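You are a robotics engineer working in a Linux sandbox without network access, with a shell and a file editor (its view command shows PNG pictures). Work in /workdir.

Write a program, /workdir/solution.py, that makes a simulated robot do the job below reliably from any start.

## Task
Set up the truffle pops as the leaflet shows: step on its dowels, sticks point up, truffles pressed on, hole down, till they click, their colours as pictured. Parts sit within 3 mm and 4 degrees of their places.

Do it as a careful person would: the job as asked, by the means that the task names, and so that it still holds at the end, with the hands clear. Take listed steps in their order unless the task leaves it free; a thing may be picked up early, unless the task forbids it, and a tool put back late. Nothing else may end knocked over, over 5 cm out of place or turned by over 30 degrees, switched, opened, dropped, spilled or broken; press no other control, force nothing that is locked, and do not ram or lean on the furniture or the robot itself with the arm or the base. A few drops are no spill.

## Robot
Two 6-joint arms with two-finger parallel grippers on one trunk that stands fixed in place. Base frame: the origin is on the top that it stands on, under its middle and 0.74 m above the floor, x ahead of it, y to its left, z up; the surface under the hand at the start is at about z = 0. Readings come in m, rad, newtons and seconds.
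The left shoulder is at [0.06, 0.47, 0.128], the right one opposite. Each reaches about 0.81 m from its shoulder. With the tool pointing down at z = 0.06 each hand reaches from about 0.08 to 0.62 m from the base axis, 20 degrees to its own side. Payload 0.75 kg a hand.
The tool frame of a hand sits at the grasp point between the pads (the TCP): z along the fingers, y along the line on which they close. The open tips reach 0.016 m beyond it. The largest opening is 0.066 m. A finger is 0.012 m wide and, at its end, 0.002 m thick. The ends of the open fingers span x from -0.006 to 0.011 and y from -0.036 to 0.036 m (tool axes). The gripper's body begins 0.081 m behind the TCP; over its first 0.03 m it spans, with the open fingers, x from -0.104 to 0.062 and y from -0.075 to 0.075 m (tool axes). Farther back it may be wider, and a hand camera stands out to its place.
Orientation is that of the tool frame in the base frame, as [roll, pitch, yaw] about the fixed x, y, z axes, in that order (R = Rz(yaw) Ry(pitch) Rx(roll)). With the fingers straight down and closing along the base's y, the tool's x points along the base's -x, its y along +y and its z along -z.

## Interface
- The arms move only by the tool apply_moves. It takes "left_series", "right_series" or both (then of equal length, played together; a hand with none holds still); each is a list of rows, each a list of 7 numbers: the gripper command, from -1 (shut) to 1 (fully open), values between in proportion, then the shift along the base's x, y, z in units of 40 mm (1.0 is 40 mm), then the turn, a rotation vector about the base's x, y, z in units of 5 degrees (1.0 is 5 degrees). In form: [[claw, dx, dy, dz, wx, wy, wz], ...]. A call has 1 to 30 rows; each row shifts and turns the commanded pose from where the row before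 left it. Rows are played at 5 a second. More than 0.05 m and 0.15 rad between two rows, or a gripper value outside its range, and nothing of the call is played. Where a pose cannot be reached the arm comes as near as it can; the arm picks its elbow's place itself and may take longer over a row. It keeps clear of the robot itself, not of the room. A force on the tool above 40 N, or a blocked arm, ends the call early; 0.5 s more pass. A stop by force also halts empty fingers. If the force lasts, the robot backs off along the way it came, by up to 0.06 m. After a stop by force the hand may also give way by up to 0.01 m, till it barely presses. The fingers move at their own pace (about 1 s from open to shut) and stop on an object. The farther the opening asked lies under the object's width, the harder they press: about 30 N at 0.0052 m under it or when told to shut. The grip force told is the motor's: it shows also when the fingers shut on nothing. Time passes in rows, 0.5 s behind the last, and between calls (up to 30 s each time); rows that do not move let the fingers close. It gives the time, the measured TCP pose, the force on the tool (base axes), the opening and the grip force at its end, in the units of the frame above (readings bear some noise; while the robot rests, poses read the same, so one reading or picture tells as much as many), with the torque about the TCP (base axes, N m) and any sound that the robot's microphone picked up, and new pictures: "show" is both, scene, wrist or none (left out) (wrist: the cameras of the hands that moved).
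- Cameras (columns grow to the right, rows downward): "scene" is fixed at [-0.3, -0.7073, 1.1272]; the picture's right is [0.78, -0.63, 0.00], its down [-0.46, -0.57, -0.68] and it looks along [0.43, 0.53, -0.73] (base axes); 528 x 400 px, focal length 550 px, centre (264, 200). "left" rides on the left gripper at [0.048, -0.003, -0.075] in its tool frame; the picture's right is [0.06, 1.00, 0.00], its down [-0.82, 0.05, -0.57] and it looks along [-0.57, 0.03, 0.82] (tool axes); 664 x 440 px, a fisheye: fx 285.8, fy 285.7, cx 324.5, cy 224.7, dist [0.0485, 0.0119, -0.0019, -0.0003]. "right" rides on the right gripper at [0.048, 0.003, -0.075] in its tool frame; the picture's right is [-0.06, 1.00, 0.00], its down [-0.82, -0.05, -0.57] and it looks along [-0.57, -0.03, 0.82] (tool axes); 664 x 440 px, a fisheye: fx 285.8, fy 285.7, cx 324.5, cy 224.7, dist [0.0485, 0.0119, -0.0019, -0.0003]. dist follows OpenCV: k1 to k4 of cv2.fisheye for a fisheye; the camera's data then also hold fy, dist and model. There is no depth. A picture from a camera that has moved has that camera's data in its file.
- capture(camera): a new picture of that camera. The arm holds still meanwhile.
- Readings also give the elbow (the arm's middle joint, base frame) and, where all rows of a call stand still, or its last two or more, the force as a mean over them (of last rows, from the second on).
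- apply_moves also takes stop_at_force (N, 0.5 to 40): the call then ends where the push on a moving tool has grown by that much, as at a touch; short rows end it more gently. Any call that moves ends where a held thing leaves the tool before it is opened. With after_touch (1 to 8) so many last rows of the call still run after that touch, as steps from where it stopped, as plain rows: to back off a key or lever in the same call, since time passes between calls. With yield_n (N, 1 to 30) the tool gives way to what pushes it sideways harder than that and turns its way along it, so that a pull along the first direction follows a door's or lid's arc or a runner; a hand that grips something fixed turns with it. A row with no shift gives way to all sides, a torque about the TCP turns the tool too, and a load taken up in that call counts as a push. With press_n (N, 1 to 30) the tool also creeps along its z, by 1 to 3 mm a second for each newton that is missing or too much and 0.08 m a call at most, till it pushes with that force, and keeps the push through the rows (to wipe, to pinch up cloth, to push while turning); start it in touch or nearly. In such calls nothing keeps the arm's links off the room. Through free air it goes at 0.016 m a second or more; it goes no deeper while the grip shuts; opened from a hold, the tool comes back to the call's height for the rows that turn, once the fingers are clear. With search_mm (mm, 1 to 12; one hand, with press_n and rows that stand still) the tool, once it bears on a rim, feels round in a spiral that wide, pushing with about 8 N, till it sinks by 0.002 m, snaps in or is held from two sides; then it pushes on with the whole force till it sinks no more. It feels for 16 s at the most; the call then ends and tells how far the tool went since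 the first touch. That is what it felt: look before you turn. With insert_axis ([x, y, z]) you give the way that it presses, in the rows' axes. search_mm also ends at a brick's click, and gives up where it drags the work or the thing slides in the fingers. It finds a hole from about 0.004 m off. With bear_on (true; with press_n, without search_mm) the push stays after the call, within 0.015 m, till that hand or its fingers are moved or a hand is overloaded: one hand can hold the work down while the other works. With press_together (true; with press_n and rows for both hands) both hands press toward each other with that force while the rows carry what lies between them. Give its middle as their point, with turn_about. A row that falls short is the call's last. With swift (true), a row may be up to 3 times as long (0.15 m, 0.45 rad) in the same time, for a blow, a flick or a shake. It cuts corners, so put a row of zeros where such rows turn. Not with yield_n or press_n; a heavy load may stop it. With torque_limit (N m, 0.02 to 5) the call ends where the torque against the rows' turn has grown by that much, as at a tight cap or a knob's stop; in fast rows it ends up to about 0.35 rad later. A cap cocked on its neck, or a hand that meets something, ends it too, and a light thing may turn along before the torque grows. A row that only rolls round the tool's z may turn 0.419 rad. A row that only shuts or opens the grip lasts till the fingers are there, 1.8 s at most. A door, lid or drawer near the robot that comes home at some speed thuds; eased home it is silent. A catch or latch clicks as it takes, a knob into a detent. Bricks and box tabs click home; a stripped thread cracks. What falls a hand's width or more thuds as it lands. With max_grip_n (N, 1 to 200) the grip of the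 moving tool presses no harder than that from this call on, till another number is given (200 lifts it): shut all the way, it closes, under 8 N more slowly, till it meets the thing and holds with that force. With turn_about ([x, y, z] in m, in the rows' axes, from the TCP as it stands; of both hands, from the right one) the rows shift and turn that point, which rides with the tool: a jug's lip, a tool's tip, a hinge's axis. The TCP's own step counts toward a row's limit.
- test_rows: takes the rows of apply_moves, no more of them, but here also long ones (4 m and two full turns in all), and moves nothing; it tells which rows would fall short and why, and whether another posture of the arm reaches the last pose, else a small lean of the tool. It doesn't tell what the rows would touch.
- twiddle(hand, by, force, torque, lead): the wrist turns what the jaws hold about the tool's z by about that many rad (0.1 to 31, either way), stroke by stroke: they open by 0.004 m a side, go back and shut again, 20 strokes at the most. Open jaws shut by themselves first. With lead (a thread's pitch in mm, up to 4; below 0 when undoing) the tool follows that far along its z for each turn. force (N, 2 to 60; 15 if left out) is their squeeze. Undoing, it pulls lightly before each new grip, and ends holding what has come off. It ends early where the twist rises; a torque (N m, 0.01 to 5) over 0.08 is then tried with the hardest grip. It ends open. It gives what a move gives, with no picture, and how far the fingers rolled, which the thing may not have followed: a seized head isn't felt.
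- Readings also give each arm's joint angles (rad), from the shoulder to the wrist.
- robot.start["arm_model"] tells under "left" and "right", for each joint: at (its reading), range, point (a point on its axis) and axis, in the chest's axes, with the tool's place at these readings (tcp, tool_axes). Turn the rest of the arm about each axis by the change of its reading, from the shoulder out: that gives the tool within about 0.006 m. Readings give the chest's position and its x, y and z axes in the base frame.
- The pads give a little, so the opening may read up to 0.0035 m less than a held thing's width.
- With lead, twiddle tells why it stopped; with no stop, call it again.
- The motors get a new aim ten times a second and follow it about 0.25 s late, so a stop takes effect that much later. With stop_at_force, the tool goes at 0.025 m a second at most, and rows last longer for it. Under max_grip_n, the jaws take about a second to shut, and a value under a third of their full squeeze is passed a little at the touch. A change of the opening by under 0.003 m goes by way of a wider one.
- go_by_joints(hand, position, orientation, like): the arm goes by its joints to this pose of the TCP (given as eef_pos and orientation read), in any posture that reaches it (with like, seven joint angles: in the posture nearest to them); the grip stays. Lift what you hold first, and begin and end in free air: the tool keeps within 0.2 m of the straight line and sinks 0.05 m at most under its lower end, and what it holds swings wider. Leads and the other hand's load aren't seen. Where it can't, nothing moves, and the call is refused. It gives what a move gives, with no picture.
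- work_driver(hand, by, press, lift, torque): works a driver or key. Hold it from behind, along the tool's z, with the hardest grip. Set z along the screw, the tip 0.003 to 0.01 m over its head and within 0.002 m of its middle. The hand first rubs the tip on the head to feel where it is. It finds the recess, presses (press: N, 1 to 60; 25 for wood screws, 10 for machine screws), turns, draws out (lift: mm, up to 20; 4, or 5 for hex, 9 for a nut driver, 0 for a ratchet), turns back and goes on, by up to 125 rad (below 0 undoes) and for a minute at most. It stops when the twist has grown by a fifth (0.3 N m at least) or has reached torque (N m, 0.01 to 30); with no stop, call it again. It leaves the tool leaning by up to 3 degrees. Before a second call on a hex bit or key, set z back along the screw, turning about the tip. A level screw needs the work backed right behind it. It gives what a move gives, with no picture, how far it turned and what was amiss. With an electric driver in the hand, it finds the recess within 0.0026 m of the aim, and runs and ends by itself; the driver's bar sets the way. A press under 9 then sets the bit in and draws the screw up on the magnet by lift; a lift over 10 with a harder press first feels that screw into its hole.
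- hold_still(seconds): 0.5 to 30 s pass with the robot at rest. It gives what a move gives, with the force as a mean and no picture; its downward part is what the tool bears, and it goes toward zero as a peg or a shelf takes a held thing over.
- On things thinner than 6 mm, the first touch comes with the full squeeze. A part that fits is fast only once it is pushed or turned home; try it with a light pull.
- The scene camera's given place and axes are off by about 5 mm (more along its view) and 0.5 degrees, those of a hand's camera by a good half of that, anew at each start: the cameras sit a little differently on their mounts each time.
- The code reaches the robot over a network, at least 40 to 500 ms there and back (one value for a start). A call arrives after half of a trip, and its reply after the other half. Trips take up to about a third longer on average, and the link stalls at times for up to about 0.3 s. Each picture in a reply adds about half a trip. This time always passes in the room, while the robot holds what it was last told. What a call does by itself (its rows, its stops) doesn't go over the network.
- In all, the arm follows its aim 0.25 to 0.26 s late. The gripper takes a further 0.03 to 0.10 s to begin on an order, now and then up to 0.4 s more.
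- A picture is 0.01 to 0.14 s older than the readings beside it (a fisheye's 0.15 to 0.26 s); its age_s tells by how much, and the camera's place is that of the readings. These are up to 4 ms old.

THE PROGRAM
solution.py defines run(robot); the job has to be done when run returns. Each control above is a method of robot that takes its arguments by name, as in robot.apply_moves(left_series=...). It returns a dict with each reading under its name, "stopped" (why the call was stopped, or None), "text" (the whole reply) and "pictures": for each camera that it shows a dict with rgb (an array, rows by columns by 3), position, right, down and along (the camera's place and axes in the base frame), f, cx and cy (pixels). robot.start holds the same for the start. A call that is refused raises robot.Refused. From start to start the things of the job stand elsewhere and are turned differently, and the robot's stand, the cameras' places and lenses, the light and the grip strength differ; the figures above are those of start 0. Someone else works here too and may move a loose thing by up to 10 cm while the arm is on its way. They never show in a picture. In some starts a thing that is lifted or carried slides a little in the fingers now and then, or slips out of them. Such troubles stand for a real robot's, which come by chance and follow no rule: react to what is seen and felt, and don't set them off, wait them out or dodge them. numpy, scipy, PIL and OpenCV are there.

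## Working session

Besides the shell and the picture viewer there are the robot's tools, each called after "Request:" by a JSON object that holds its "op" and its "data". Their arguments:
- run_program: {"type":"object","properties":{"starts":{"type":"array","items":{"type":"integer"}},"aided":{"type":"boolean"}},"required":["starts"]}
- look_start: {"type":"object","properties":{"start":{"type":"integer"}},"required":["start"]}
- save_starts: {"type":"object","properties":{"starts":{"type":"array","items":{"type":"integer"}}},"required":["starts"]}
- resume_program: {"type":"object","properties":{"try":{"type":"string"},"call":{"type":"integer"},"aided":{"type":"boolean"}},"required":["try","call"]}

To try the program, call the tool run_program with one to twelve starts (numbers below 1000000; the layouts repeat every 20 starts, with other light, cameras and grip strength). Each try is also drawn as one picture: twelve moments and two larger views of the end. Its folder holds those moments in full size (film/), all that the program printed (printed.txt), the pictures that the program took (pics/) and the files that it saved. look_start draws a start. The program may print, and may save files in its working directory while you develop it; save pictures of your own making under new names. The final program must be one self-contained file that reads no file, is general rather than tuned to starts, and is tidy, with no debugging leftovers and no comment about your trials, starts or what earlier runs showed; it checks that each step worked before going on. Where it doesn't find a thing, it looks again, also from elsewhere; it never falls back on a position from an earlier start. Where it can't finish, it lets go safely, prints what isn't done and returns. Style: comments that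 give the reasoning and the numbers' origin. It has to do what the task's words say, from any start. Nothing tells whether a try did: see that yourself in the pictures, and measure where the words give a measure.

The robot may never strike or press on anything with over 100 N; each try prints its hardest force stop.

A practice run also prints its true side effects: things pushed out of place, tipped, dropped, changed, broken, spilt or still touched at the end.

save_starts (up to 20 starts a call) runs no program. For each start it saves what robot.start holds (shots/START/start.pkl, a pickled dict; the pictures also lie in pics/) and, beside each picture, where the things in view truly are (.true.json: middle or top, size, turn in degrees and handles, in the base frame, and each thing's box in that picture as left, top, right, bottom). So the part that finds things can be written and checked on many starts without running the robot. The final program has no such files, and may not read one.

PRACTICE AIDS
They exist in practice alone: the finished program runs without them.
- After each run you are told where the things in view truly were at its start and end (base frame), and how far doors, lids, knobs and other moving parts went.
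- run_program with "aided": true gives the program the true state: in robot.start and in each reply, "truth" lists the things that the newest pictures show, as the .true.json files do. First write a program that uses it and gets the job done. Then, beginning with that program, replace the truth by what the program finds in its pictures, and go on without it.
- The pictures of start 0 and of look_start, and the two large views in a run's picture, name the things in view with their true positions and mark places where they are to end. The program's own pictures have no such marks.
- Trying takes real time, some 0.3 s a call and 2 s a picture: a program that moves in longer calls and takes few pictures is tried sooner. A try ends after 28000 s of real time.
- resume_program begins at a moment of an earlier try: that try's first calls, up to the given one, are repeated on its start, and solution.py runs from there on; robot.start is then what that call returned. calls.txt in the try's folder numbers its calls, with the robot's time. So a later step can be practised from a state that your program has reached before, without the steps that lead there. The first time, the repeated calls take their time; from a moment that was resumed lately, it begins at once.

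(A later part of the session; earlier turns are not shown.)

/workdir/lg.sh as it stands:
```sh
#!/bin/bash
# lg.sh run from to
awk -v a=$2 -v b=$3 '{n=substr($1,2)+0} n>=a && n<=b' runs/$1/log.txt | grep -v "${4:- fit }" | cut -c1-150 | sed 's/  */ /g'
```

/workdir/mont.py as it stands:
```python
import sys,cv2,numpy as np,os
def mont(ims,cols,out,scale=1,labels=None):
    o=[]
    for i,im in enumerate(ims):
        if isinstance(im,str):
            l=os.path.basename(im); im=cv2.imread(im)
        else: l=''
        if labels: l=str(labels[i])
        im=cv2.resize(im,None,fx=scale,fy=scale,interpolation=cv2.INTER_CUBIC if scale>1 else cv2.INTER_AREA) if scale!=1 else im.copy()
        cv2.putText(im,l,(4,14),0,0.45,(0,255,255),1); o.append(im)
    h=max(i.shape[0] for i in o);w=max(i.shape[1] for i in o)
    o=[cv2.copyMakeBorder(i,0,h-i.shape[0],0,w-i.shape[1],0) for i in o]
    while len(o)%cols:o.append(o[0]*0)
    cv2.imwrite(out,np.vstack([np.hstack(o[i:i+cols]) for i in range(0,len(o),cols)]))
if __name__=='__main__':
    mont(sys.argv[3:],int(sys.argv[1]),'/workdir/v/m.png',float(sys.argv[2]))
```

Request:
{"op": "run_program", "data": {"starts": [100,101,102,103,104,105,106,107,108,109,110,111]}}

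```text
start 100: the program ran to its end; ended at 1275 s after 508 calls; force stops 0; side effects: none; picture: runs/021_start100/film.png
truly, at the start (base frame, m): pop stand middle [0.2, 0.093, 0.034], turned -141.0 degrees; upper step middle [0.461, 0.28, 0.029], turned 89.0 degrees; pop stick middle [0.309, 0.363, 0.07], turned -90.0 degrees; pop stick middle [0.309, 0.321, 0.07], turned -90.0 degrees; pop stick middle [0.309, 0.279, 0.07], turned -90.0 degrees; pop stick middle [0.309, 0.237, 0.07], turned -90.0 degrees; pop stick middle [0.359, 0.363, 0.07], turned -90.0 degrees; pop stick middle [0.359, 0.321, 0.07], turned -90.0 degrees; pop stick middle [0.359, 0.279, 0.07], turned -90.0 degrees; pop stick middle [0.359, 0.237, 0.07], turned -90.0 degrees; raspberry truffle middle [0.365, -0.386, 0.015], turned -128.0 degrees; cocoa truffle middle [0.254, -0.232, 0.03], turned -154.0 degrees; almond truffle middle [0.401, -0.022, 0.029], turned 13.0 degrees; raspberry truffle middle [0.395, 0.052, 0.029], turned -178.0 degrees; almond truffle middle [0.445, -0.147, 0.029], turned -86.0 degrees; raspberry truffle middle [0.381, -0.154, 0.033], turned 136.0 degrees
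truly, at the end (base frame, m): pop stand middle [0.2, 0.094, 0.034], turned -141.0 degrees; upper step middle [0.218, 0.071, 0.055], turned 39.0 degrees; pop stick middle [0.239, 0.087, 0.102], turned -84.0 degrees; pop stick middle [0.118, 0.065, 0.072], turned -141.0 degrees; pop stick middle [0.159, 0.098, 0.072], turned -95.0 degrees; pop stick middle [0.199, 0.053, 0.102], turned -79.0 degrees; pop stick middle [0.157, 0.019, 0.102], turned -100.0 degrees; raspberry truffle middle [0.117, 0.065, 0.121], turned -178.0 degrees; cocoa truffle middle [0.2, 0.051, 0.151], turned -83.0 degrees; almond truffle middle [0.283, 0.119, 0.151], turned 7.0 degrees; raspberry truffle middle [0.239, 0.085, 0.151], turned 115.0 degrees; almond truffle middle [0.159, 0.018, 0.151], turned -77.0 degrees; raspberry truffle middle [0.241, 0.166, 0.121], turned -124.0 degrees; cocoa truffle middle [0.207, 0.133, 0.121], turned -134.0 degrees; almond truffle middle [0.157, 0.098, 0.121], turned 108.0 degrees; stick holder middle [0.323, 0.307, 0.028], turned -91.0 degrees
The truffle pops are set up.

start 101: the program ran to its end; ended at 1599 s after 577 calls; force stops 0; side effects: none; picture: runs/021_start101/film.png
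truly, at the start (base frame, m): pop stand middle [0.199, -0.004, 0.034], turned -64.0 degrees; upper step middle [0.434, 0.062, 0.029], turned -99.0 degrees; pop stick middle [0.303, 0.301, 0.07], turned -91.0 degrees; pop stick middle [0.302, 0.259, 0.07], turned -91.0 degrees; pop stick middle [0.301, 0.217, 0.07], turned -91.0 degrees; pop stick middle [0.301, 0.175, 0.07], turned -91.0 degrees; pop stick middle [0.353, 0.301, 0.07], turned -91.0 degrees; pop stick middle [0.352, 0.259, 0.07], turned -91.0 degrees; pop stick middle [0.351, 0.217, 0.07], turned -91.0 degrees; pop stick middle [0.351, 0.175, 0.07], turned -91.0 degrees; raspberry truffle middle [0.229, -0.343, 0.029], turned -91.0 degrees; cocoa truffle middle [0.225, -0.232, 0.029], turned -146.0 degrees; almond truffle middle [0.244, -0.483, 0.016], turned -33.0 degrees; raspberry truffle middle [0.42, -0.323, 0.029], turned 4.0 degrees; almond truffle middle [0.162, -0.207, 0.029], turned -166.0 degrees; raspberry truffle middle [0.317, -0.289, 0.033], turned -78.0 degrees
truly, at the end (base frame, m): pop stand middle [0.199, -0.004, 0.034], turned -64.0 degrees; upper step middle [0.225, 0.009, 0.055], turned -65.0 degrees; pop stick middle [0.258, -0.064, 0.102], turned -93.0 degrees; pop stick middle [0.235, -0.016, 0.102], turned -98.0 degrees; pop stick middle [0.213, 0.035, 0.102], turned -107.0 degrees; pop stick middle [0.192, 0.083, 0.102], turned -114.0 degrees; pop stick middle [0.208, -0.088, 0.072], turned -95.0 degrees; pop stick middle [0.185, -0.039, 0.072], turned -109.0 degrees; raspberry truffle middle [0.208, -0.087, 0.121], turned -142.0 degrees; cocoa truffle middle [0.157, 0.007, 0.121], turned -136.0 degrees; almond truffle middle [0.256, -0.063, 0.151], turned 58.0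 degrees; raspberry truffle middle [0.134, 0.055, 0.121], turned 43.0 degrees; almond truffle middle [0.194, 0.084, 0.151], turned -97.0 degrees; raspberry truffle middle [0.212, 0.037, 0.151], turned -21.0 degrees; cocoa truffle middle [0.233, -0.016, 0.151], turned -1.0 degrees; almond truffle middle [0.186, -0.037, 0.121], turned 91.0 degrees
The truffle pops are set up.

start 102: the program ran to its end; ended at 2452 s after 852 calls; force stops 0; side effects: none; picture: runs/021_start102/film.png
truly, at the start (base frame, m): pop stand middle [0.165, 0.086, 0.034], turned 101.0 degrees; upper step middle [0.384, 0.057, 0.029], turned -90.0 degrees; pop stick middle [0.304, 0.36, 0.07], turned -90.0 degrees; pop stick middle [0.304, 0.318, 0.07], turned -90.0 degrees; pop stick middle [0.304, 0.276, 0.07], turned -90.0 degrees; pop stick middle [0.304, 0.234, 0.07], turned -90.0 degrees; pop stick middle [0.354, 0.36, 0.07], turned -90.0 degrees; pop stick middle [0.354, 0.318, 0.07], turned -90.0 degrees; pop stick middle [0.354, 0.276, 0.07], turned -90.0 degrees; pop stick middle [0.354, 0.234, 0.07], turned -90.0 degrees; raspberry truffle middle [0.318, 0.13, 0.029], turned -83.0 degrees; cocoa truffle middle [0.471, -0.195, 0.029], turned -165.0 degrees; almond truffle middle [0.196, -0.219, 0.029], turned 51.0 degrees; raspberry truffle middle [0.297, -0.312, 0.033], turned -71.0 degrees; almond truffle middle [0.455, -0.288, 0.029], turned 159.0 degrees; raspberry truffle middle [0.201, -0.434, 0.015], turned 172.0 degrees
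truly, at the end (base frame, m): pop stand middle [0.164, 0.086, 0.034], turned 101.0 degrees; upper step middle [0.136, 0.081, 0.055], turned -79.0 degrees; pop stick middle [0.119, 0.161, 0.102], turned -147.0 degrees; pop stick middle [0.129, 0.107, 0.102], turned -91.0 degrees; pop stick middle [0.209, 0.01, 0.072], turned -132.0 degrees; pop stick middle [0.196, 0.065, 0.072], turned -115.0 degrees; pop stick middle [0.176, 0.172, 0.072], turned -143.0 degrees; pop stick middle [0.186, 0.118, 0.072], turned -88.0 degrees; pop stick middle [0.139, 0.054, 0.102], turned -92.0 degrees; pop stick middle [0.148, 0.001, 0.102], turned -89.0 degrees; raspberry truffle middle [0.136, 0.054, 0.151], turned -131.0 degrees; cocoa truffle middle [0.126, 0.107, 0.151], turned -64.0 degrees; almond truffle middle [0.146, 0.002, 0.151], turned 134.0 degrees; raspberry truffle middle [0.174, 0.173, 0.121], turned -89.0 degrees; almond truffle middle [0.183, 0.118, 0.121], turned 50.0 degrees; raspberry truffle middle [0.21, 0.008, 0.121], turned 143.0 degrees
Setback: the right hand has no proper hold of the truffle.
The truffle has slipped out of the right hand.
Setback: the raspberry truffle isn't where it was.
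Setback: the raspberry truffle isn't where it was.
Setback: the raspberry truffle isn't where it was.
Setback: the raspberry truffle isn't where it was.
Setback: no raspberry truffle is to be seen.
Setback: the raspberry truffle isn't where it was.
Setback: no raspberry truffle is to be seen.
Setback: the raspberry truffle isn't where it was.
Setback: the raspberry truffle isn't where it was.
Setback: the raspberry truffle isn't where it was.
Setback: no raspberry truffle is to be seen.
Setback: no raspberry truffle is to be seen.
Setback: no raspberry truffle is to be seen.
Setback: the raspberry truffle isn't where it was.
Setback: the raspberry truffle isn't where it was.
Setback: no raspberry truffle is to be seen.
Setback: the raspberry truffle isn't where it was.
Not done: place 5 has no truffle; the pops aren't checked.

start 103: the program ran to its end; ended at 1370 s after 529 calls; force stops 0; side effects: none; picture: runs/021_start103/film.png
truly, at the start (base frame, m): pop stand middle [0.175, 0.106, 0.034], turned -135.0 degrees; upper step middle [0.416, 0.197, 0.029], turned 94.0 degrees; pop stick middle [0.304, 0.413, 0.07], turned -91.0 degrees; pop stick middle [0.304, 0.371, 0.07], turned -91.0 degrees; pop stick middle [0.303, 0.329, 0.07], turned -91.0 degrees; pop stick middle [0.303, 0.287, 0.07], turned -91.0 degrees; pop stick middle [0.354, 0.412, 0.07], turned -91.0 degrees; pop stick middle [0.354, 0.37, 0.07], turned -91.0 degrees; pop stick middle [0.353, 0.328, 0.07], turned -91.0 degrees; pop stick middle [0.353, 0.286, 0.07], turned -91.0 degrees; raspberry truffle middle [0.24, -0.163, 0.029], turned -47.0 degrees; cocoa truffle middle [0.432, -0.217, 0.029], turned 52.0 degrees; almond truffle middle [0.291, -0.346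, 0.015], turned -175.0 degrees; raspberry truffle middle [0.408, -0.309, 0.029], turned -153.0 degrees; almond truffle middle [0.213, -0.268, 0.029], turned 20.0 degrees; raspberry truffle middle [0.293, -0.071, 0.033], turned 51.0 degrees
truly, at the end (base frame, m): pop stand middle [0.175, 0.106, 0.034], turned -135.0 degrees; upper step middle [0.196, 0.085, 0.055], turned 45.0 degrees; pop stick middle [0.217, 0.104, 0.102], turned -74.0 degrees; pop stick middle [0.096, 0.069, 0.072], turned -166.0 degrees; pop stick middle [0.137, 0.107, 0.072], turned -150.0 degrees; pop stick middle [0.179, 0.066, 0.102], turned -93.0 degrees; pop stick middle [0.141, 0.027, 0.102], turned -91.0 degrees; raspberry truffle middle [0.215, 0.181, 0.121], turned -10.0 degrees; cocoa truffle middle [0.178, 0.146, 0.121], turned 173.0 degrees; almond truffle middle [0.139, 0.108, 0.121], turned -34.0 degrees; raspberry truffle middle [0.095, 0.07, 0.121], turned -125.0 degrees; almond truffle middle [0.142, 0.026, 0.151], turned 21.0 degrees; raspberry truffle middle [0.219, 0.104, 0.151], turned 96.0 degrees; cocoa truffle middle [0.181, 0.066, 0.151], turned -148.0 degrees; almond truffle middle [0.256, 0.14, 0.151], turned 68.0 degrees; stick holder middle [0.319, 0.352, 0.028], turned -90.0 degrees
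The truffle pops are set up.

start 104: the program ran to its end; ended at 1305 s after 500 calls; force stops 0; side effects: none; picture: runs/021_start104/film.png
truly, at the start (base frame, m): pop stand middle [0.236, 0.004, 0.034], turned -89.0 degrees; upper step middle [0.431, 0.039, 0.029], turned 96.0 degrees; pop stick middle [0.291, 0.308, 0.07], turned -89.0 degrees; pop stick middle [0.292, 0.266, 0.07], turned -89.0 degrees; pop stick middle [0.293, 0.224, 0.07], turned -89.0 degrees; pop stick middle [0.293, 0.182, 0.07], turned -89.0 degrees; pop stick middle [0.341, 0.308, 0.07], turned -89.0 degrees; pop stick middle [0.342, 0.266, 0.07], turned -89.0 degrees; pop stick middle [0.343, 0.224, 0.07], turned -89.0 degrees; pop stick middle [0.343, 0.182, 0.07], turned -89.0 degrees; raspberry truffle middle [0.21, -0.363, 0.029], turned 103.0 degrees; cocoa truffle middle [0.417, -0.369, 0.03], turned 133.0 degrees; almond truffle middle [0.282, -0.285, 0.033], turned -44.0 degrees; raspberry truffle middle [0.139, 0.01, 0.029], turned -68.0 degrees; almond truffle middle [0.382, -0.508, 0.015], turned -158.0 degrees; raspberry truffle middle [0.469, -0.244, 0.029], turned 101.0 degrees
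truly, at the end (base frame, m): pop stand middle [0.236, 0.004, 0.034], turned -89.0 degrees; upper step middle [0.265, 0.005, 0.055], turned 91.0 degrees; pop stick middle [0.265, -0.078, 0.102], turned -73.0 degrees; pop stick middle [0.267, -0.024, 0.102], turned -119.0 degrees; pop stick middle [0.266, 0.03, 0.102], turned -92.0 degrees; pop stick middle [0.261, 0.085, 0.102], turned -105.0 degrees; pop stick middle [0.208, -0.079, 0.072], turned -120.0 degrees; pop stick middle [0.209, -0.024, 0.072], turned -104.0 degrees; raspberry truffle middle [0.207, -0.081, 0.121], turned 12.0 degrees; cocoa truffle middle [0.203, 0.028, 0.121], turned -179.0 degrees; almond truffle middle [0.259, 0.085, 0.151], turned 33.0 degrees; raspberry truffle middle [0.268, 0.029, 0.151], turned -146.0 degrees; almond truffle middle [0.211, -0.024, 0.121], turned 102.0 degrees; raspberry truffle middle [0.21, 0.085, 0.121], turned 148.0 degrees; cocoa truffle middle [0.268, -0.025, 0.151], turned -25.0 degrees; almond truffle middle [0.263, -0.079, 0.151], turned 149.0 degrees
The truffle pops are set up.

start 105: the program ran to its end; ended at 1433 s after 493 calls; force stops 0; side effects: none; picture: runs/021_start105/film.png
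truly, at the start (base frame, m): pop stand middle [0.227, -0.013, 0.033], turned 154.0 degrees; upper step middle [0.424, 0.002, 0.029], turned -91.0 degrees; pop stick middle [0.352, 0.307, 0.07], turned -91.0 degrees; pop stick middle [0.351, 0.265, 0.07], turned -91.0 degrees; pop stick middle [0.35, 0.223, 0.07], turned -91.0 degrees; pop stick middle [0.349, 0.181, 0.07], turned -91.0 degrees; pop stick middle [0.402, 0.305, 0.07], turned -91.0 degrees; pop stick middle [0.401, 0.263, 0.07], turned -91.0 degrees; pop stick middle [0.4, 0.221, 0.07], turned -91.0 degrees; pop stick middle [0.399, 0.179, 0.07], turned -91.0 degrees; raspberry truffle middle [0.474, -0.163, 0.029], turned 39.0 degrees; cocoa truffle middle [0.495, -0.316, 0.029], turned 113.0 degrees; almond truffle middle [0.284, -0.191, 0.03], turned 161.0 degrees; raspberry truffle middle [0.399, -0.475, 0.016], turned 75.0 degrees; almond truffle middle [0.218, -0.142, 0.029], turned -149.0 degrees; raspberry truffle middle [0.355, -0.261, 0.033], turned 142.0 degrees
truly, at the end (base frame, m): pop stand middle [0.227, -0.013, 0.033], turned 154.0 degrees; upper step middle [0.214, -0.039, 0.054], turned -26.0 degrees; pop stick middle [0.285, -0.074, 0.102], turned -133.0 degrees; pop stick middle [0.236, -0.049, 0.101], turned -123.0 degrees; pop stick middle [0.187, -0.027, 0.1], turned -103.0 degrees; pop stick middle [0.139, -0.003, 0.099], turned -130.0 degrees; pop stick middle [0.311, -0.023, 0.072], turned -116.0 degrees; pop stick middle [0.262, 0.002, 0.072], turned -102.0 degrees; pop stick middle [0.213, 0.025, 0.071], turned -103.0 degrees; raspberry truffle middle [0.234, -0.048, 0.151], turned 124.0 degrees; cocoa truffle middle [0.259, 0.003, 0.121], turned 56.0 degrees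; almond truffle middle [0.282, -0.073, 0.151], turned 164.0 degrees; raspberry truffle middle [0.309, -0.024, 0.122], turned -110.0 degrees; almond truffle middle [0.136, -0.001, 0.149], turned -158.0 degrees; raspberry truffle middle [0.163, 0.052, 0.119], turned 173.0 degrees; cocoa truffle middle [0.184, -0.026, 0.15], turned 17.0 degrees
The truffle pops are set up.

start 106: the program ran to its end; ended at 997 s after 393 calls; force stops 0; side effects: none; picture: runs/021_start106/film.png
truly, at the start (base frame, m): pop stand middle [0.181, -0.02, 0.034], turned 83.0 degrees; upper step middle [0.382, -0.034, 0.029], turned -90.0 degrees; pop stick middle [0.301, 0.268, 0.07], turned -90.0 degrees; pop stick middle [0.301, 0.226, 0.07], turned -90.0 degrees; pop stick middle [0.301, 0.184, 0.07], turned -90.0 degrees; pop stick middle [0.301, 0.142, 0.07], turned -90.0 degrees; pop stick middle [0.351, 0.269, 0.07], turned -90.0 degrees; pop stick middle [0.351, 0.227, 0.07], turned -90.0 degrees; pop stick middle [0.351, 0.185, 0.07], turned -90.0 degrees; pop stick middle [0.351, 0.143, 0.07], turned -90.0 degrees; raspberry truffle middle [0.324, -0.156, 0.029], turned -124.0 degrees; cocoa truffle middle [0.336, -0.346, 0.033], turned -15.0 degrees; almond truffle middle [0.186, -0.258, 0.029], turned 10.0 degrees; raspberry truffle middle [0.372, -0.445, 0.029], turned 95.0 degrees; almond truffle middle [0.421, -0.176, 0.029], turned 9.0 degrees; raspberry truffle middle [0.219, -0.328, 0.029], turned 74.0 degrees
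truly, at the end (base frame, m): pop stand middle [0.181, -0.02, 0.034], turned 83.0 degrees; upper step middle [0.152, -0.017, 0.055], turned -97.0 degrees; pop stick middle [0.142, -0.098, 0.102], turned -70.0 degrees; pop stick middle [0.148, -0.042, 0.102], turned -115.0 degrees; pop stick middle [0.2, -0.103, 0.072], turned -127.0 degrees; pop stick middle [0.205, -0.05, 0.072], turned -125.0 degrees; pop stick middle [0.212, 0.005, 0.072], turned -113.0 degrees; pop stick middle [0.218, 0.058, 0.072], turned -81.0 degrees; raspberry truffle middle [0.147, -0.04, 0.151], turned -133.0 degrees; cocoa truffle middle [0.204, -0.048, 0.121], turned 86.0 degrees; almond truffle middle [0.211, 0.007, 0.121], turned 4.0 degrees; raspberry truffle middle [0.199, -0.101, 0.121], turned 133.0 degrees; almond truffle middle [0.159, 0.067, 0.151], turned 49.0 degrees; raspberry truffle middle [0.217, 0.06, 0.121], turned 84.0 degrees; cocoa truffle middle [0.151, 0.012, 0.151], turned 153.0 degrees; almond truffle middle [0.14, -0.099, 0.151], turned 101.0 degrees
The truffle pops are set up.

start 107: the program ran to its end; ended at 1249 s after 458 calls; force stops 0; side effects: none; picture: runs/021_start107/film.png
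truly, at the start (base frame, m): pop stand middle [0.188, -0.163, 0.034], turned 86.0 degrees; upper step middle [0.389, -0.04, 0.029], turned -90.0 degrees; pop stick middle [0.309, 0.263, 0.07], turned -90.0 degrees; pop stick middle [0.309, 0.221, 0.07], turned -90.0 degrees; pop stick middle [0.309, 0.179, 0.07], turned -90.0 degrees; pop stick middle [0.309, 0.137, 0.07], turned -90.0 degrees; pop stick middle [0.359, 0.263, 0.07], turned -90.0 degrees; pop stick middle [0.359, 0.221, 0.07], turned -90.0 degrees; pop stick middle [0.359, 0.179, 0.07], turned -90.0 degrees; pop stick middle [0.359, 0.137, 0.07], turned -90.0 degrees; raspberry truffle middle [0.302, -0.09, 0.029], turned -69.0 degrees; cocoa truffle middle [0.381, -0.354, 0.033], turned 13.0 degrees; almond truffle middle [0.318, -0.143, 0.029], turned -89.0 degrees; raspberry truffle middle [0.459, -0.089, 0.029], turned -127.0 degrees; almond truffle middle [0.445, -0.309, 0.029], turned 18.0 degrees; raspberry truffle middle [0.428, -0.413, 0.029], turned -145.0 degrees
truly, at the end (base frame, m): pop stand middle [0.187, -0.164, 0.034], turned 86.0 degrees; upper step middle [0.159, -0.162, 0.055], turned -94.0 degrees; pop stick middle [0.155, -0.244, 0.102], turned 24.0 degrees; pop stick middle [0.162, -0.136, 0.102], turned -93.0 degrees; pop stick middle [0.163, -0.081, 0.102], turned -125.0 degrees; pop stick middle [0.157, -0.191, 0.102], turned -169.0 degrees; pop stick middle [0.209, -0.246, 0.072], turned -17.0 degrees; pop stick middle [0.214, -0.191, 0.072], turned -124.0 degrees; pop stick middle [0.217, -0.137, 0.072], turned -153.0 degrees; pop stick middle [0.22, -0.085, 0.072], turned -124.0 degrees; raspberry truffle middle [0.157, -0.193, 0.151], turned -26.0 degrees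; cocoa truffle middle [0.163, -0.138, 0.151], turned 80.0 degrees; almond truffle middle [0.16, -0.08, 0.151], turned -75.0 degrees; raspberry truffle middle [0.218, -0.084, 0.121], turned 16.0 degrees; almond truffle middle [0.156, -0.245, 0.151], turned -79.0 degrees; raspberry truffle middle [0.207, -0.245, 0.121], turned -14.0 degrees
The truffle pops are set up.

start 108: the program ran to its end; ended at 1291 s after 477 calls; force stops 0; side effects: none; picture: runs/021_start108/film.png
truly, at the start (base frame, m): pop stand middle [0.182, 0.135, 0.034], turned 107.0 degrees; upper step middle [0.389, 0.01, 0.029], turned -90.0 degrees; pop stick middle [0.309, 0.313, 0.07], turned -90.0 degrees; pop stick middle [0.309, 0.271, 0.07], turned -90.0 degrees; pop stick middle [0.309, 0.229, 0.07], turned -90.0 degrees; pop stick middle [0.309, 0.187, 0.07], turned -90.0 degrees; pop stick middle [0.359, 0.313, 0.07], turned -90.0 degrees; pop stick middle [0.359, 0.271, 0.07], turned -90.0 degrees; pop stick middle [0.359, 0.229, 0.07], turned -90.0 degrees; pop stick middle [0.359, 0.187, 0.07], turned -90.0 degrees; raspberry truffle middle [0.425, -0.223, 0.029], turned 41.0 degrees; cocoa truffle middle [0.322, -0.118, 0.03], turned 36.0 degrees; almond truffle middle [0.182, -0.117, 0.029], turned -83.0 degrees; raspberry truffle middle [0.332, 0.104, 0.029], turned 128.0 degrees; almond truffle middle [0.341, -0.438, 0.015], turned 110.0 degrees; raspberry truffle middle [0.239, -0.075, 0.029], turned 119.0 degrees
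truly, at the end (base frame, m): pop stand middle [0.182, 0.135, 0.034], turned 107.0 degrees; upper step middle [0.154, 0.127, 0.055], turned -73.0 degrees; pop stick middle [0.215, 0.118, 0.072], turned -146.0 degrees; pop stick middle [0.144, 0.153, 0.102], turned -106.0 degrees; pop stick middle [0.129, 0.205, 0.102], turned 122.0 degrees; pop stick middle [0.235, 0.065, 0.072], turned -114.0 degrees; pop stick middle [0.2, 0.17, 0.072], turned -106.0 degrees; pop stick middle [0.16, 0.1, 0.102], turned -86.0 degrees; pop stick middle [0.176, 0.05, 0.102], turned -88.0 degrees; raspberry truffle middle [0.237, 0.064, 0.122], turned -47.0 degrees; cocoa truffle middle [0.142, 0.154, 0.151], turned -99.0 degrees; almond truffle middle [0.127, 0.207, 0.151], turned 11.0 degrees; raspberry truffle middle [0.158, 0.1, 0.151], turned 114.0 degrees; almond truffle middle [0.197, 0.17, 0.121], turned -53.0 degrees; raspberry truffle middle [0.182, 0.22, 0.121], turned 32.0 degrees; cocoa truffle middle [0.213, 0.118, 0.121], turned -138.0 degrees
The truffle pops are set up.

start 109: the program ran to its end; ended at 1191 s after 489 calls; force stops 0; side effects: none; picture: runs/021_start109/film.png
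truly, at the start (base frame, m): pop stand middle [0.239, 0.063, 0.034], turned -175.0 degrees; upper step middle [0.389, 0.11, 0.029], turned -90.0 degrees; pop stick middle [0.309, 0.413, 0.07], turned -90.0 degrees; pop stick middle [0.309, 0.371, 0.07], turned -90.0 degrees; pop stick middle [0.309, 0.329, 0.07], turned -90.0 degrees; pop stick middle [0.309, 0.287, 0.07], turned -90.0 degrees; pop stick middle [0.359, 0.413, 0.07], turned -90.0 degrees; pop stick middle [0.359, 0.371, 0.07], turned -90.0 degrees; pop stick middle [0.359, 0.329, 0.07], turned -90.0 degrees; pop stick middle [0.359, 0.287, 0.07], turned -90.0 degrees; raspberry truffle middle [0.28, -0.302, 0.029], turned 59.0 degrees; cocoa truffle middle [0.194, -0.154, 0.029], turned 123.0 degrees; almond truffle middle [0.21, -0.236, 0.029], turned -41.0 degrees; raspberry truffle middle [0.289, -0.215, 0.033], turned 143.0 degrees; almond truffle middle [0.231, -0.052, 0.029], turned -168.0 degrees; raspberry truffle middle [0.438, -0.116, 0.029], turned 161.0 degrees
truly, at the end (base frame, m): pop stand middle [0.239, 0.063, 0.034], turned -175.0 degrees; upper step middle [0.242, 0.034, 0.055], turned 5.0 degrees; pop stick middle [0.163, 0.027, 0.102], turned -145.0 degrees; pop stick middle [0.213, 0.033, 0.102], turned -84.0 degrees; pop stick middle [0.319, 0.098, 0.072], turned -90.0 degrees; pop stick middle [0.265, 0.094, 0.072], turned -114.0 degrees; pop stick middle [0.156, 0.084, 0.072], turned -161.0 degrees; pop stick middle [0.208, 0.089, 0.072], turned -85.0 degrees; pop stick middle [0.27, 0.038, 0.102], turned -84.0 degrees; pop stick middle [0.323, 0.042, 0.102], turned -68.0 degrees; raspberry truffle middle [0.156, 0.082, 0.121], turned 46.0 degrees; cocoa truffle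 middle [0.212, 0.034, 0.151], turned 100.0 degrees; almond truffle middle [0.206, 0.088, 0.121], turned -27.0 degrees; raspberry truffle middle [0.321, 0.096, 0.121], turned -170.0 degrees; almond truffle middle [0.165, 0.028, 0.151], turned 167.0 degrees; raspberry truffle middle [0.271, 0.039, 0.151], turned -180.0 degrees
The truffle pops are set up.

start 110: the program ran to its end; ended at 1193 s after 458 calls; force stops 0; side effects: none; picture: runs/021_start110/film.png
truly, at the start (base frame, m): pop stand middle [0.228, -0.041, 0.033], turned -1.0 degrees; upper step middle [0.435, 0.018, 0.029], turned -90.0 degrees; pop stick middle [0.356, 0.321, 0.07], turned -90.0 degrees; pop stick middle [0.355, 0.279, 0.07], turned -90.0 degrees; pop stick middle [0.355, 0.237, 0.07], turned -90.0 degrees; pop stick middle [0.355, 0.195, 0.07], turned -90.0 degrees; pop stick middle [0.406, 0.321, 0.07], turned -90.0 degrees; pop stick middle [0.405, 0.279, 0.07], turned -90.0 degrees; pop stick middle [0.405, 0.237, 0.07], turned -90.0 degrees; pop stick middle [0.405, 0.195, 0.07], turned -90.0 degrees; raspberry truffle middle [0.229, 0.15, 0.029], turned -41.0 degrees; cocoa truffle middle [0.391, -0.264, 0.033], turned 61.0 degrees; almond truffle middle [0.325, -0.431, 0.015], turned -21.0 degrees; raspberry truffle middle [0.492, -0.391, 0.029], turned 4.0 degrees; almond truffle middle [0.286, -0.311, 0.029], turned -7.0 degrees; raspberry truffle middle [0.374, -0.43, 0.015], turned 141.0 degrees
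truly, at the end (base frame, m): pop stand middle [0.228, -0.04, 0.033], turned 0.0 degrees; upper step middle [0.228, -0.011, 0.054], turned 0.0 degrees; pop stick middle [0.306, -0.011, 0.102], turned -105.0 degrees; pop stick middle [0.252, -0.01, 0.101], turned -99.0 degrees; pop stick middle [0.198, -0.011, 0.1], turned -106.0 degrees; pop stick middle [0.145, -0.01, 0.099], turned -120.0 degrees; pop stick middle [0.307, -0.069, 0.072], turned -92.0 degrees; pop stick middle [0.253, -0.069, 0.071], turned -96.0 degrees; pop stick middle [0.199, -0.068, 0.07], turned -135.0 degrees; pop stick middle [0.145, -0.068, 0.069], turned -150.0 degrees; raspberry truffle middle [0.195, -0.011, 0.15], turned -11.0 degrees; cocoa truffle middle [0.197, -0.067, 0.12], turned 79.0 degrees; almond truffle middle [0.25, -0.068, 0.12], turned -23.0 degrees; raspberry truffle middle [0.304, -0.069, 0.121], turned 63.0 degrees; almond truffle middle [0.142, -0.009, 0.149], turned -7.0 degrees; raspberry truffle middle [0.143, -0.066, 0.119], turned 40.0 degrees
The truffle pops are set up.

start 111: the program ran to its end; ended at 998 s after 414 calls; force stops 0; side effects: none; picture: runs/021_start111/film.png
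truly, at the start (base frame, m): pop stand middle [0.299, 0.072, 0.034], turned -90.0 degrees; upper step middle [0.439, 0.072, 0.029], turned -90.0 degrees; pop stick middle [0.359, 0.375, 0.07], turned -90.0 degrees; pop stick middle [0.359, 0.333, 0.07], turned -90.0 degrees; pop stick middle [0.359, 0.291, 0.07], turned -90.0 degrees; pop stick middle [0.359, 0.249, 0.07], turned -90.0 degrees; pop stick middle [0.409, 0.375, 0.07], turned -90.0 degrees; pop stick middle [0.409, 0.333, 0.07], turned -90.0 degrees; pop stick middle [0.409, 0.291, 0.07], turned -90.0 degrees; pop stick middle [0.409, 0.249, 0.07], turned -90.0 degrees; raspberry truffle middle [0.485, -0.222, 0.029], turned 96.0 degrees; cocoa truffle middle [0.486, -0.081, 0.029], turned -105.0 degrees; almond truffle middle [0.36, -0.225, 0.033], turned -134.0 degrees; raspberry truffle middle [0.493, 0.027, 0.029], turned -89.0 degrees; almond truffle middle [0.473, -0.34, 0.029], turned -96.0 degrees; raspberry truffle middle [0.214, 0.029, 0.029], turned 89.0 degrees
truly, at the end (base frame, m): pop stand middle [0.299, 0.072, 0.034], turned -90.0 degrees; upper step middle [0.328, 0.072, 0.055], turned -90.0 degrees; pop stick middle [0.328, -0.007, 0.102], turned -135.0 degrees; pop stick middle [0.33, 0.046, 0.102], turned -111.0 degrees; pop stick middle [0.326, 0.098, 0.102], turned -62.0 degrees; pop stick middle [0.326, 0.153, 0.102], turned -106.0 degrees; pop stick middle [0.27, 0.097, 0.072], turned -60.0 degrees; pop stick middle [0.27, 0.047, 0.072], turned -89.0 degrees; pop stick middle [0.271, -0.008, 0.072], turned -91.0 degrees; raspberry truffle middle [0.273, -0.007, 0.121], turned 125.0 degrees; cocoa truffle middle [0.332, 0.047, 0.151], turned -90.0 degrees; almond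 truffle middle [0.324, 0.153, 0.151], turned -120.0 degrees; raspberry truffle middle [0.273, 0.153, 0.121], turned -88.0 degrees; almond truffle middle [0.329, -0.005, 0.151], turned -39.0 degrees; raspberry truffle middle [0.325, 0.096, 0.151], turned 13.0 degrees; cocoa truffle middle [0.271, 0.095, 0.121], turned 173.0 degrees
The truffle pops are set up.
```

View /workdir/runs/021_start102/film.png

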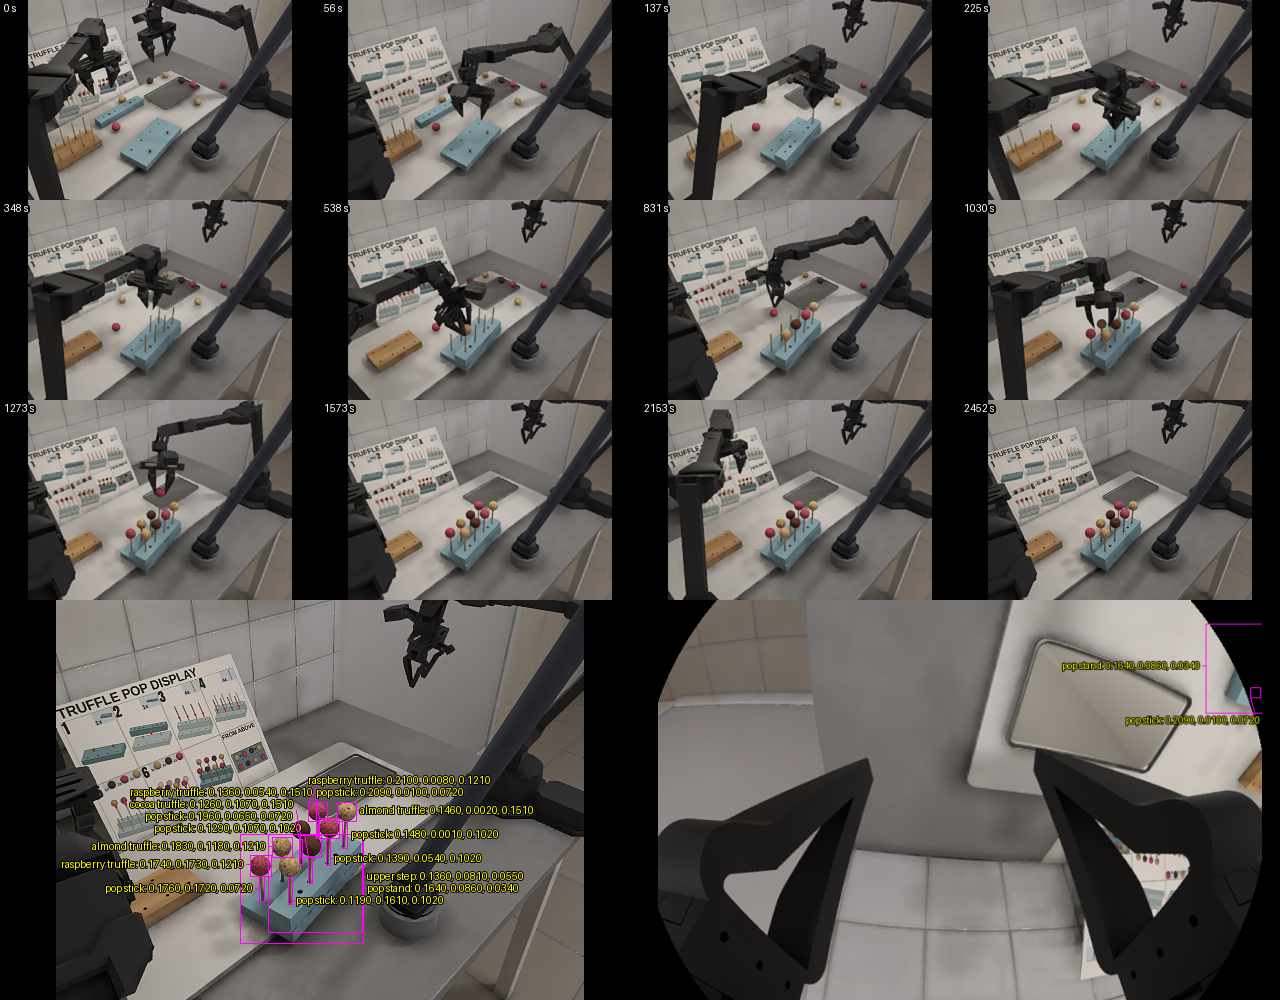

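```bash
cd /workdir; grep -n "SETBACK" runs/021_start102/log.txt | head -4; grep -c BUG runs/021_*/log.txt; n=$(grep -m1 SETBACK runs/021_start102/log.txt | cut -d' ' -f1 | tr -d '['); ./lg.sh 021_start102 $((n-32)) $((n+70))
```

```text
550:[485 1290] SETBACK the right hand has no proper hold of the truffle 
557:[498 1329] SETBACK the raspberry truffle isn't where it was 
564:[519 1398] SETBACK the raspberry truffle isn't where it was 
571:[543 1476] SETBACK the raspberry truffle isn't where it was 
runs/021_start100/log.txt:0
runs/021_start101/log.txt:0
runs/021_start102/log.txt:0
runs/021_start103/log.txt:0
runs/021_start104/log.txt:0
runs/021_start105/log.txt:0
runs/021_start106/log.txt:0
runs/021_start107/log.txt:0
runs/021_start108/log.txt:0
runs/021_start109/log.txt:0
runs/021_start110/log.txt:0
runs/021_start111/log.txt:0
[460 1225] laid [ 210.7 -115.8 31.8] [-0.9 -0.5 8.5] None
[463 1229] lies None
[465 1235] ball [ 213. -110.3 31.5] 0.184 1.0 dark 1.01 tilt 57 None
[465 1235] merit 20.0
[465 1235] TRUFFLE right raspberry -> 4 lean -36
[467 1241] ball [ 213.8 -110.1 30.9] 0.153 1.0 dark 1.01 tilt 57 None
[468 1243] ball [ 213.5 -109.8 30. ] 0.103 1.0 dark 1.02 tilt 57 None
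[469 1245] ball [ 213.5 -109.7 30.2] 0.093 1.0 dark 1.04 tilt 57 None
[470 1247] grip truffle tries 1 miss [-0.6 -0.1 1.4] opening 0.0314
[470 1247] ball [ 213.1 -109.5 30.3] 0.093 0.83 dark 1.06 tilt 57 None
[475 1264] hole left 0 0.96 0.3246734 None
[475 1264] hole off [ 3.3 3.7 -2.1] tilt 47
[477 1273] point 4 [ 4.1 4.4 -0.2] 0.5 0.38 None
[479 1277] settle [-1.1 -1.5 1.3]
[480 1280] settle [-0.3 0.5 0.1]
[481 1282] over [1.4 0.3 9.4] [-0.9 0.8 0.5] [0.9 1.6 3.8] None
[482 1285] over [10.8 1. 0.7] [-1.4 1.1 0.2] [1.1 0.4 5.5] None
[484 1288] LOOSE
[485 1290] SETBACK the right hand has no proper hold of the truffle 
[498 1329] SETBACK the raspberry truffle isn't where it was 
[519 1398] SETBACK the raspberry truffle isn't where it was 
[543 1476] SETBACK the raspberry truffle isn't where it was 
```

```bash
cd /workdir && ./lg.sh 021_start102 476 500 xxx; python3 mont.py 3 0.65 runs/021_start102/im/04{77,80,81,82,85}_right.jpg $(ls runs/021_start102/im/049*| head -1); grep -c snap runs/021_start102/log.txt; sed -n 478,490p runs/021_start102/calls.txt | cut -c1-300
```

```text
[477 1273] fit r stand e443 h1 s1.4 [ 0.5 0.9 -0.5] [ 0.6 -0. 0.2]
[477 1273] point 4 [ 4.1 4.4 -0.2] 0.5 0.38 None
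[479 1277] fit r stand e510 h1 s1.4 [-0.5 0.6 -1. ] [ 0.5 0. -0. ]
[479 1277] settle [-1.1 -1.5 1.3]
[480 1280] fit r stand e527 h1 s1.2 [ 0.5 -0.2 0. ] [ 0.3 -0.1 -0.1]
[480 1280] settle [-0.3 0.5 0.1]
[481 1282] fit r stand e480 h0 s1.4 [-0.2 0.2 -0.4] [ 0.8 0.2 -0.2]
[481 1282] over [1.4 0.3 9.4] [-0.9 0.8 0.5] [0.9 1.6 3.8] None
[482 1285] fit r stand e577 h0 s1.6 [-0.5 -1.6 0.2] [ 0.6 -0.3 0.3]
[482 1285] over [10.8 1. 0.7] [-1.4 1.1 0.2] [1.1 0.4 5.5] None
[484 1288] LOOSE
[485 1290] fit r stand e602 h0 s0.9 [0. 0.3 0.4] [ 0.3 -0.3 -0. ]
[485 1290] SETBACK the right hand has no proper hold of the truffle 
[493 1310] fit l stand e415 h0 s1.1 [ 1.8 3.3 -1.1] [-0.5 0.1 -0.2]
[493 1310] fit l stand e414 h0 s1.8 [-18.2 3.3 -1.1] [-0.5 0.2 -0.2]
[493 1310] fit l stand e418 h0 s2.0 [21.7 3.3 -1.1] [-0.5 0.1 -0.2]
[493 1310] fit l stand e228 h0 s1.1 [11. 3. -0.7] [ 0.2 0. -0.2]
[493 1310] fit l stand e199 h0 s0.8 [-7.5 3.4 -0.6] [ 0.1 0. -0.2]
[493 1310] fit l stand e415 h0 s1.1 [ 1.8 3.3 -1.1] [-0.5 0.1 -0.2]
[498 1329] SETBACK the raspberry truffle isn't where it was 
7
478 1275.4 s apply_moves
479 1277.4 s apply_moves
480 1280.0 s apply_moves
481 1282.5 s apply_moves
482 1285.0 s apply_moves
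483 1286.7 s apply_moves
484 1288.0 s apply_moves
485 1290.3 s apply_moves
486 1291.4 s apply_moves
487 1292.4 s apply_moves
488 1293.7 s apply_moves
489 1296.1 s apply_moves
490 1298.0 s apply_moves
```

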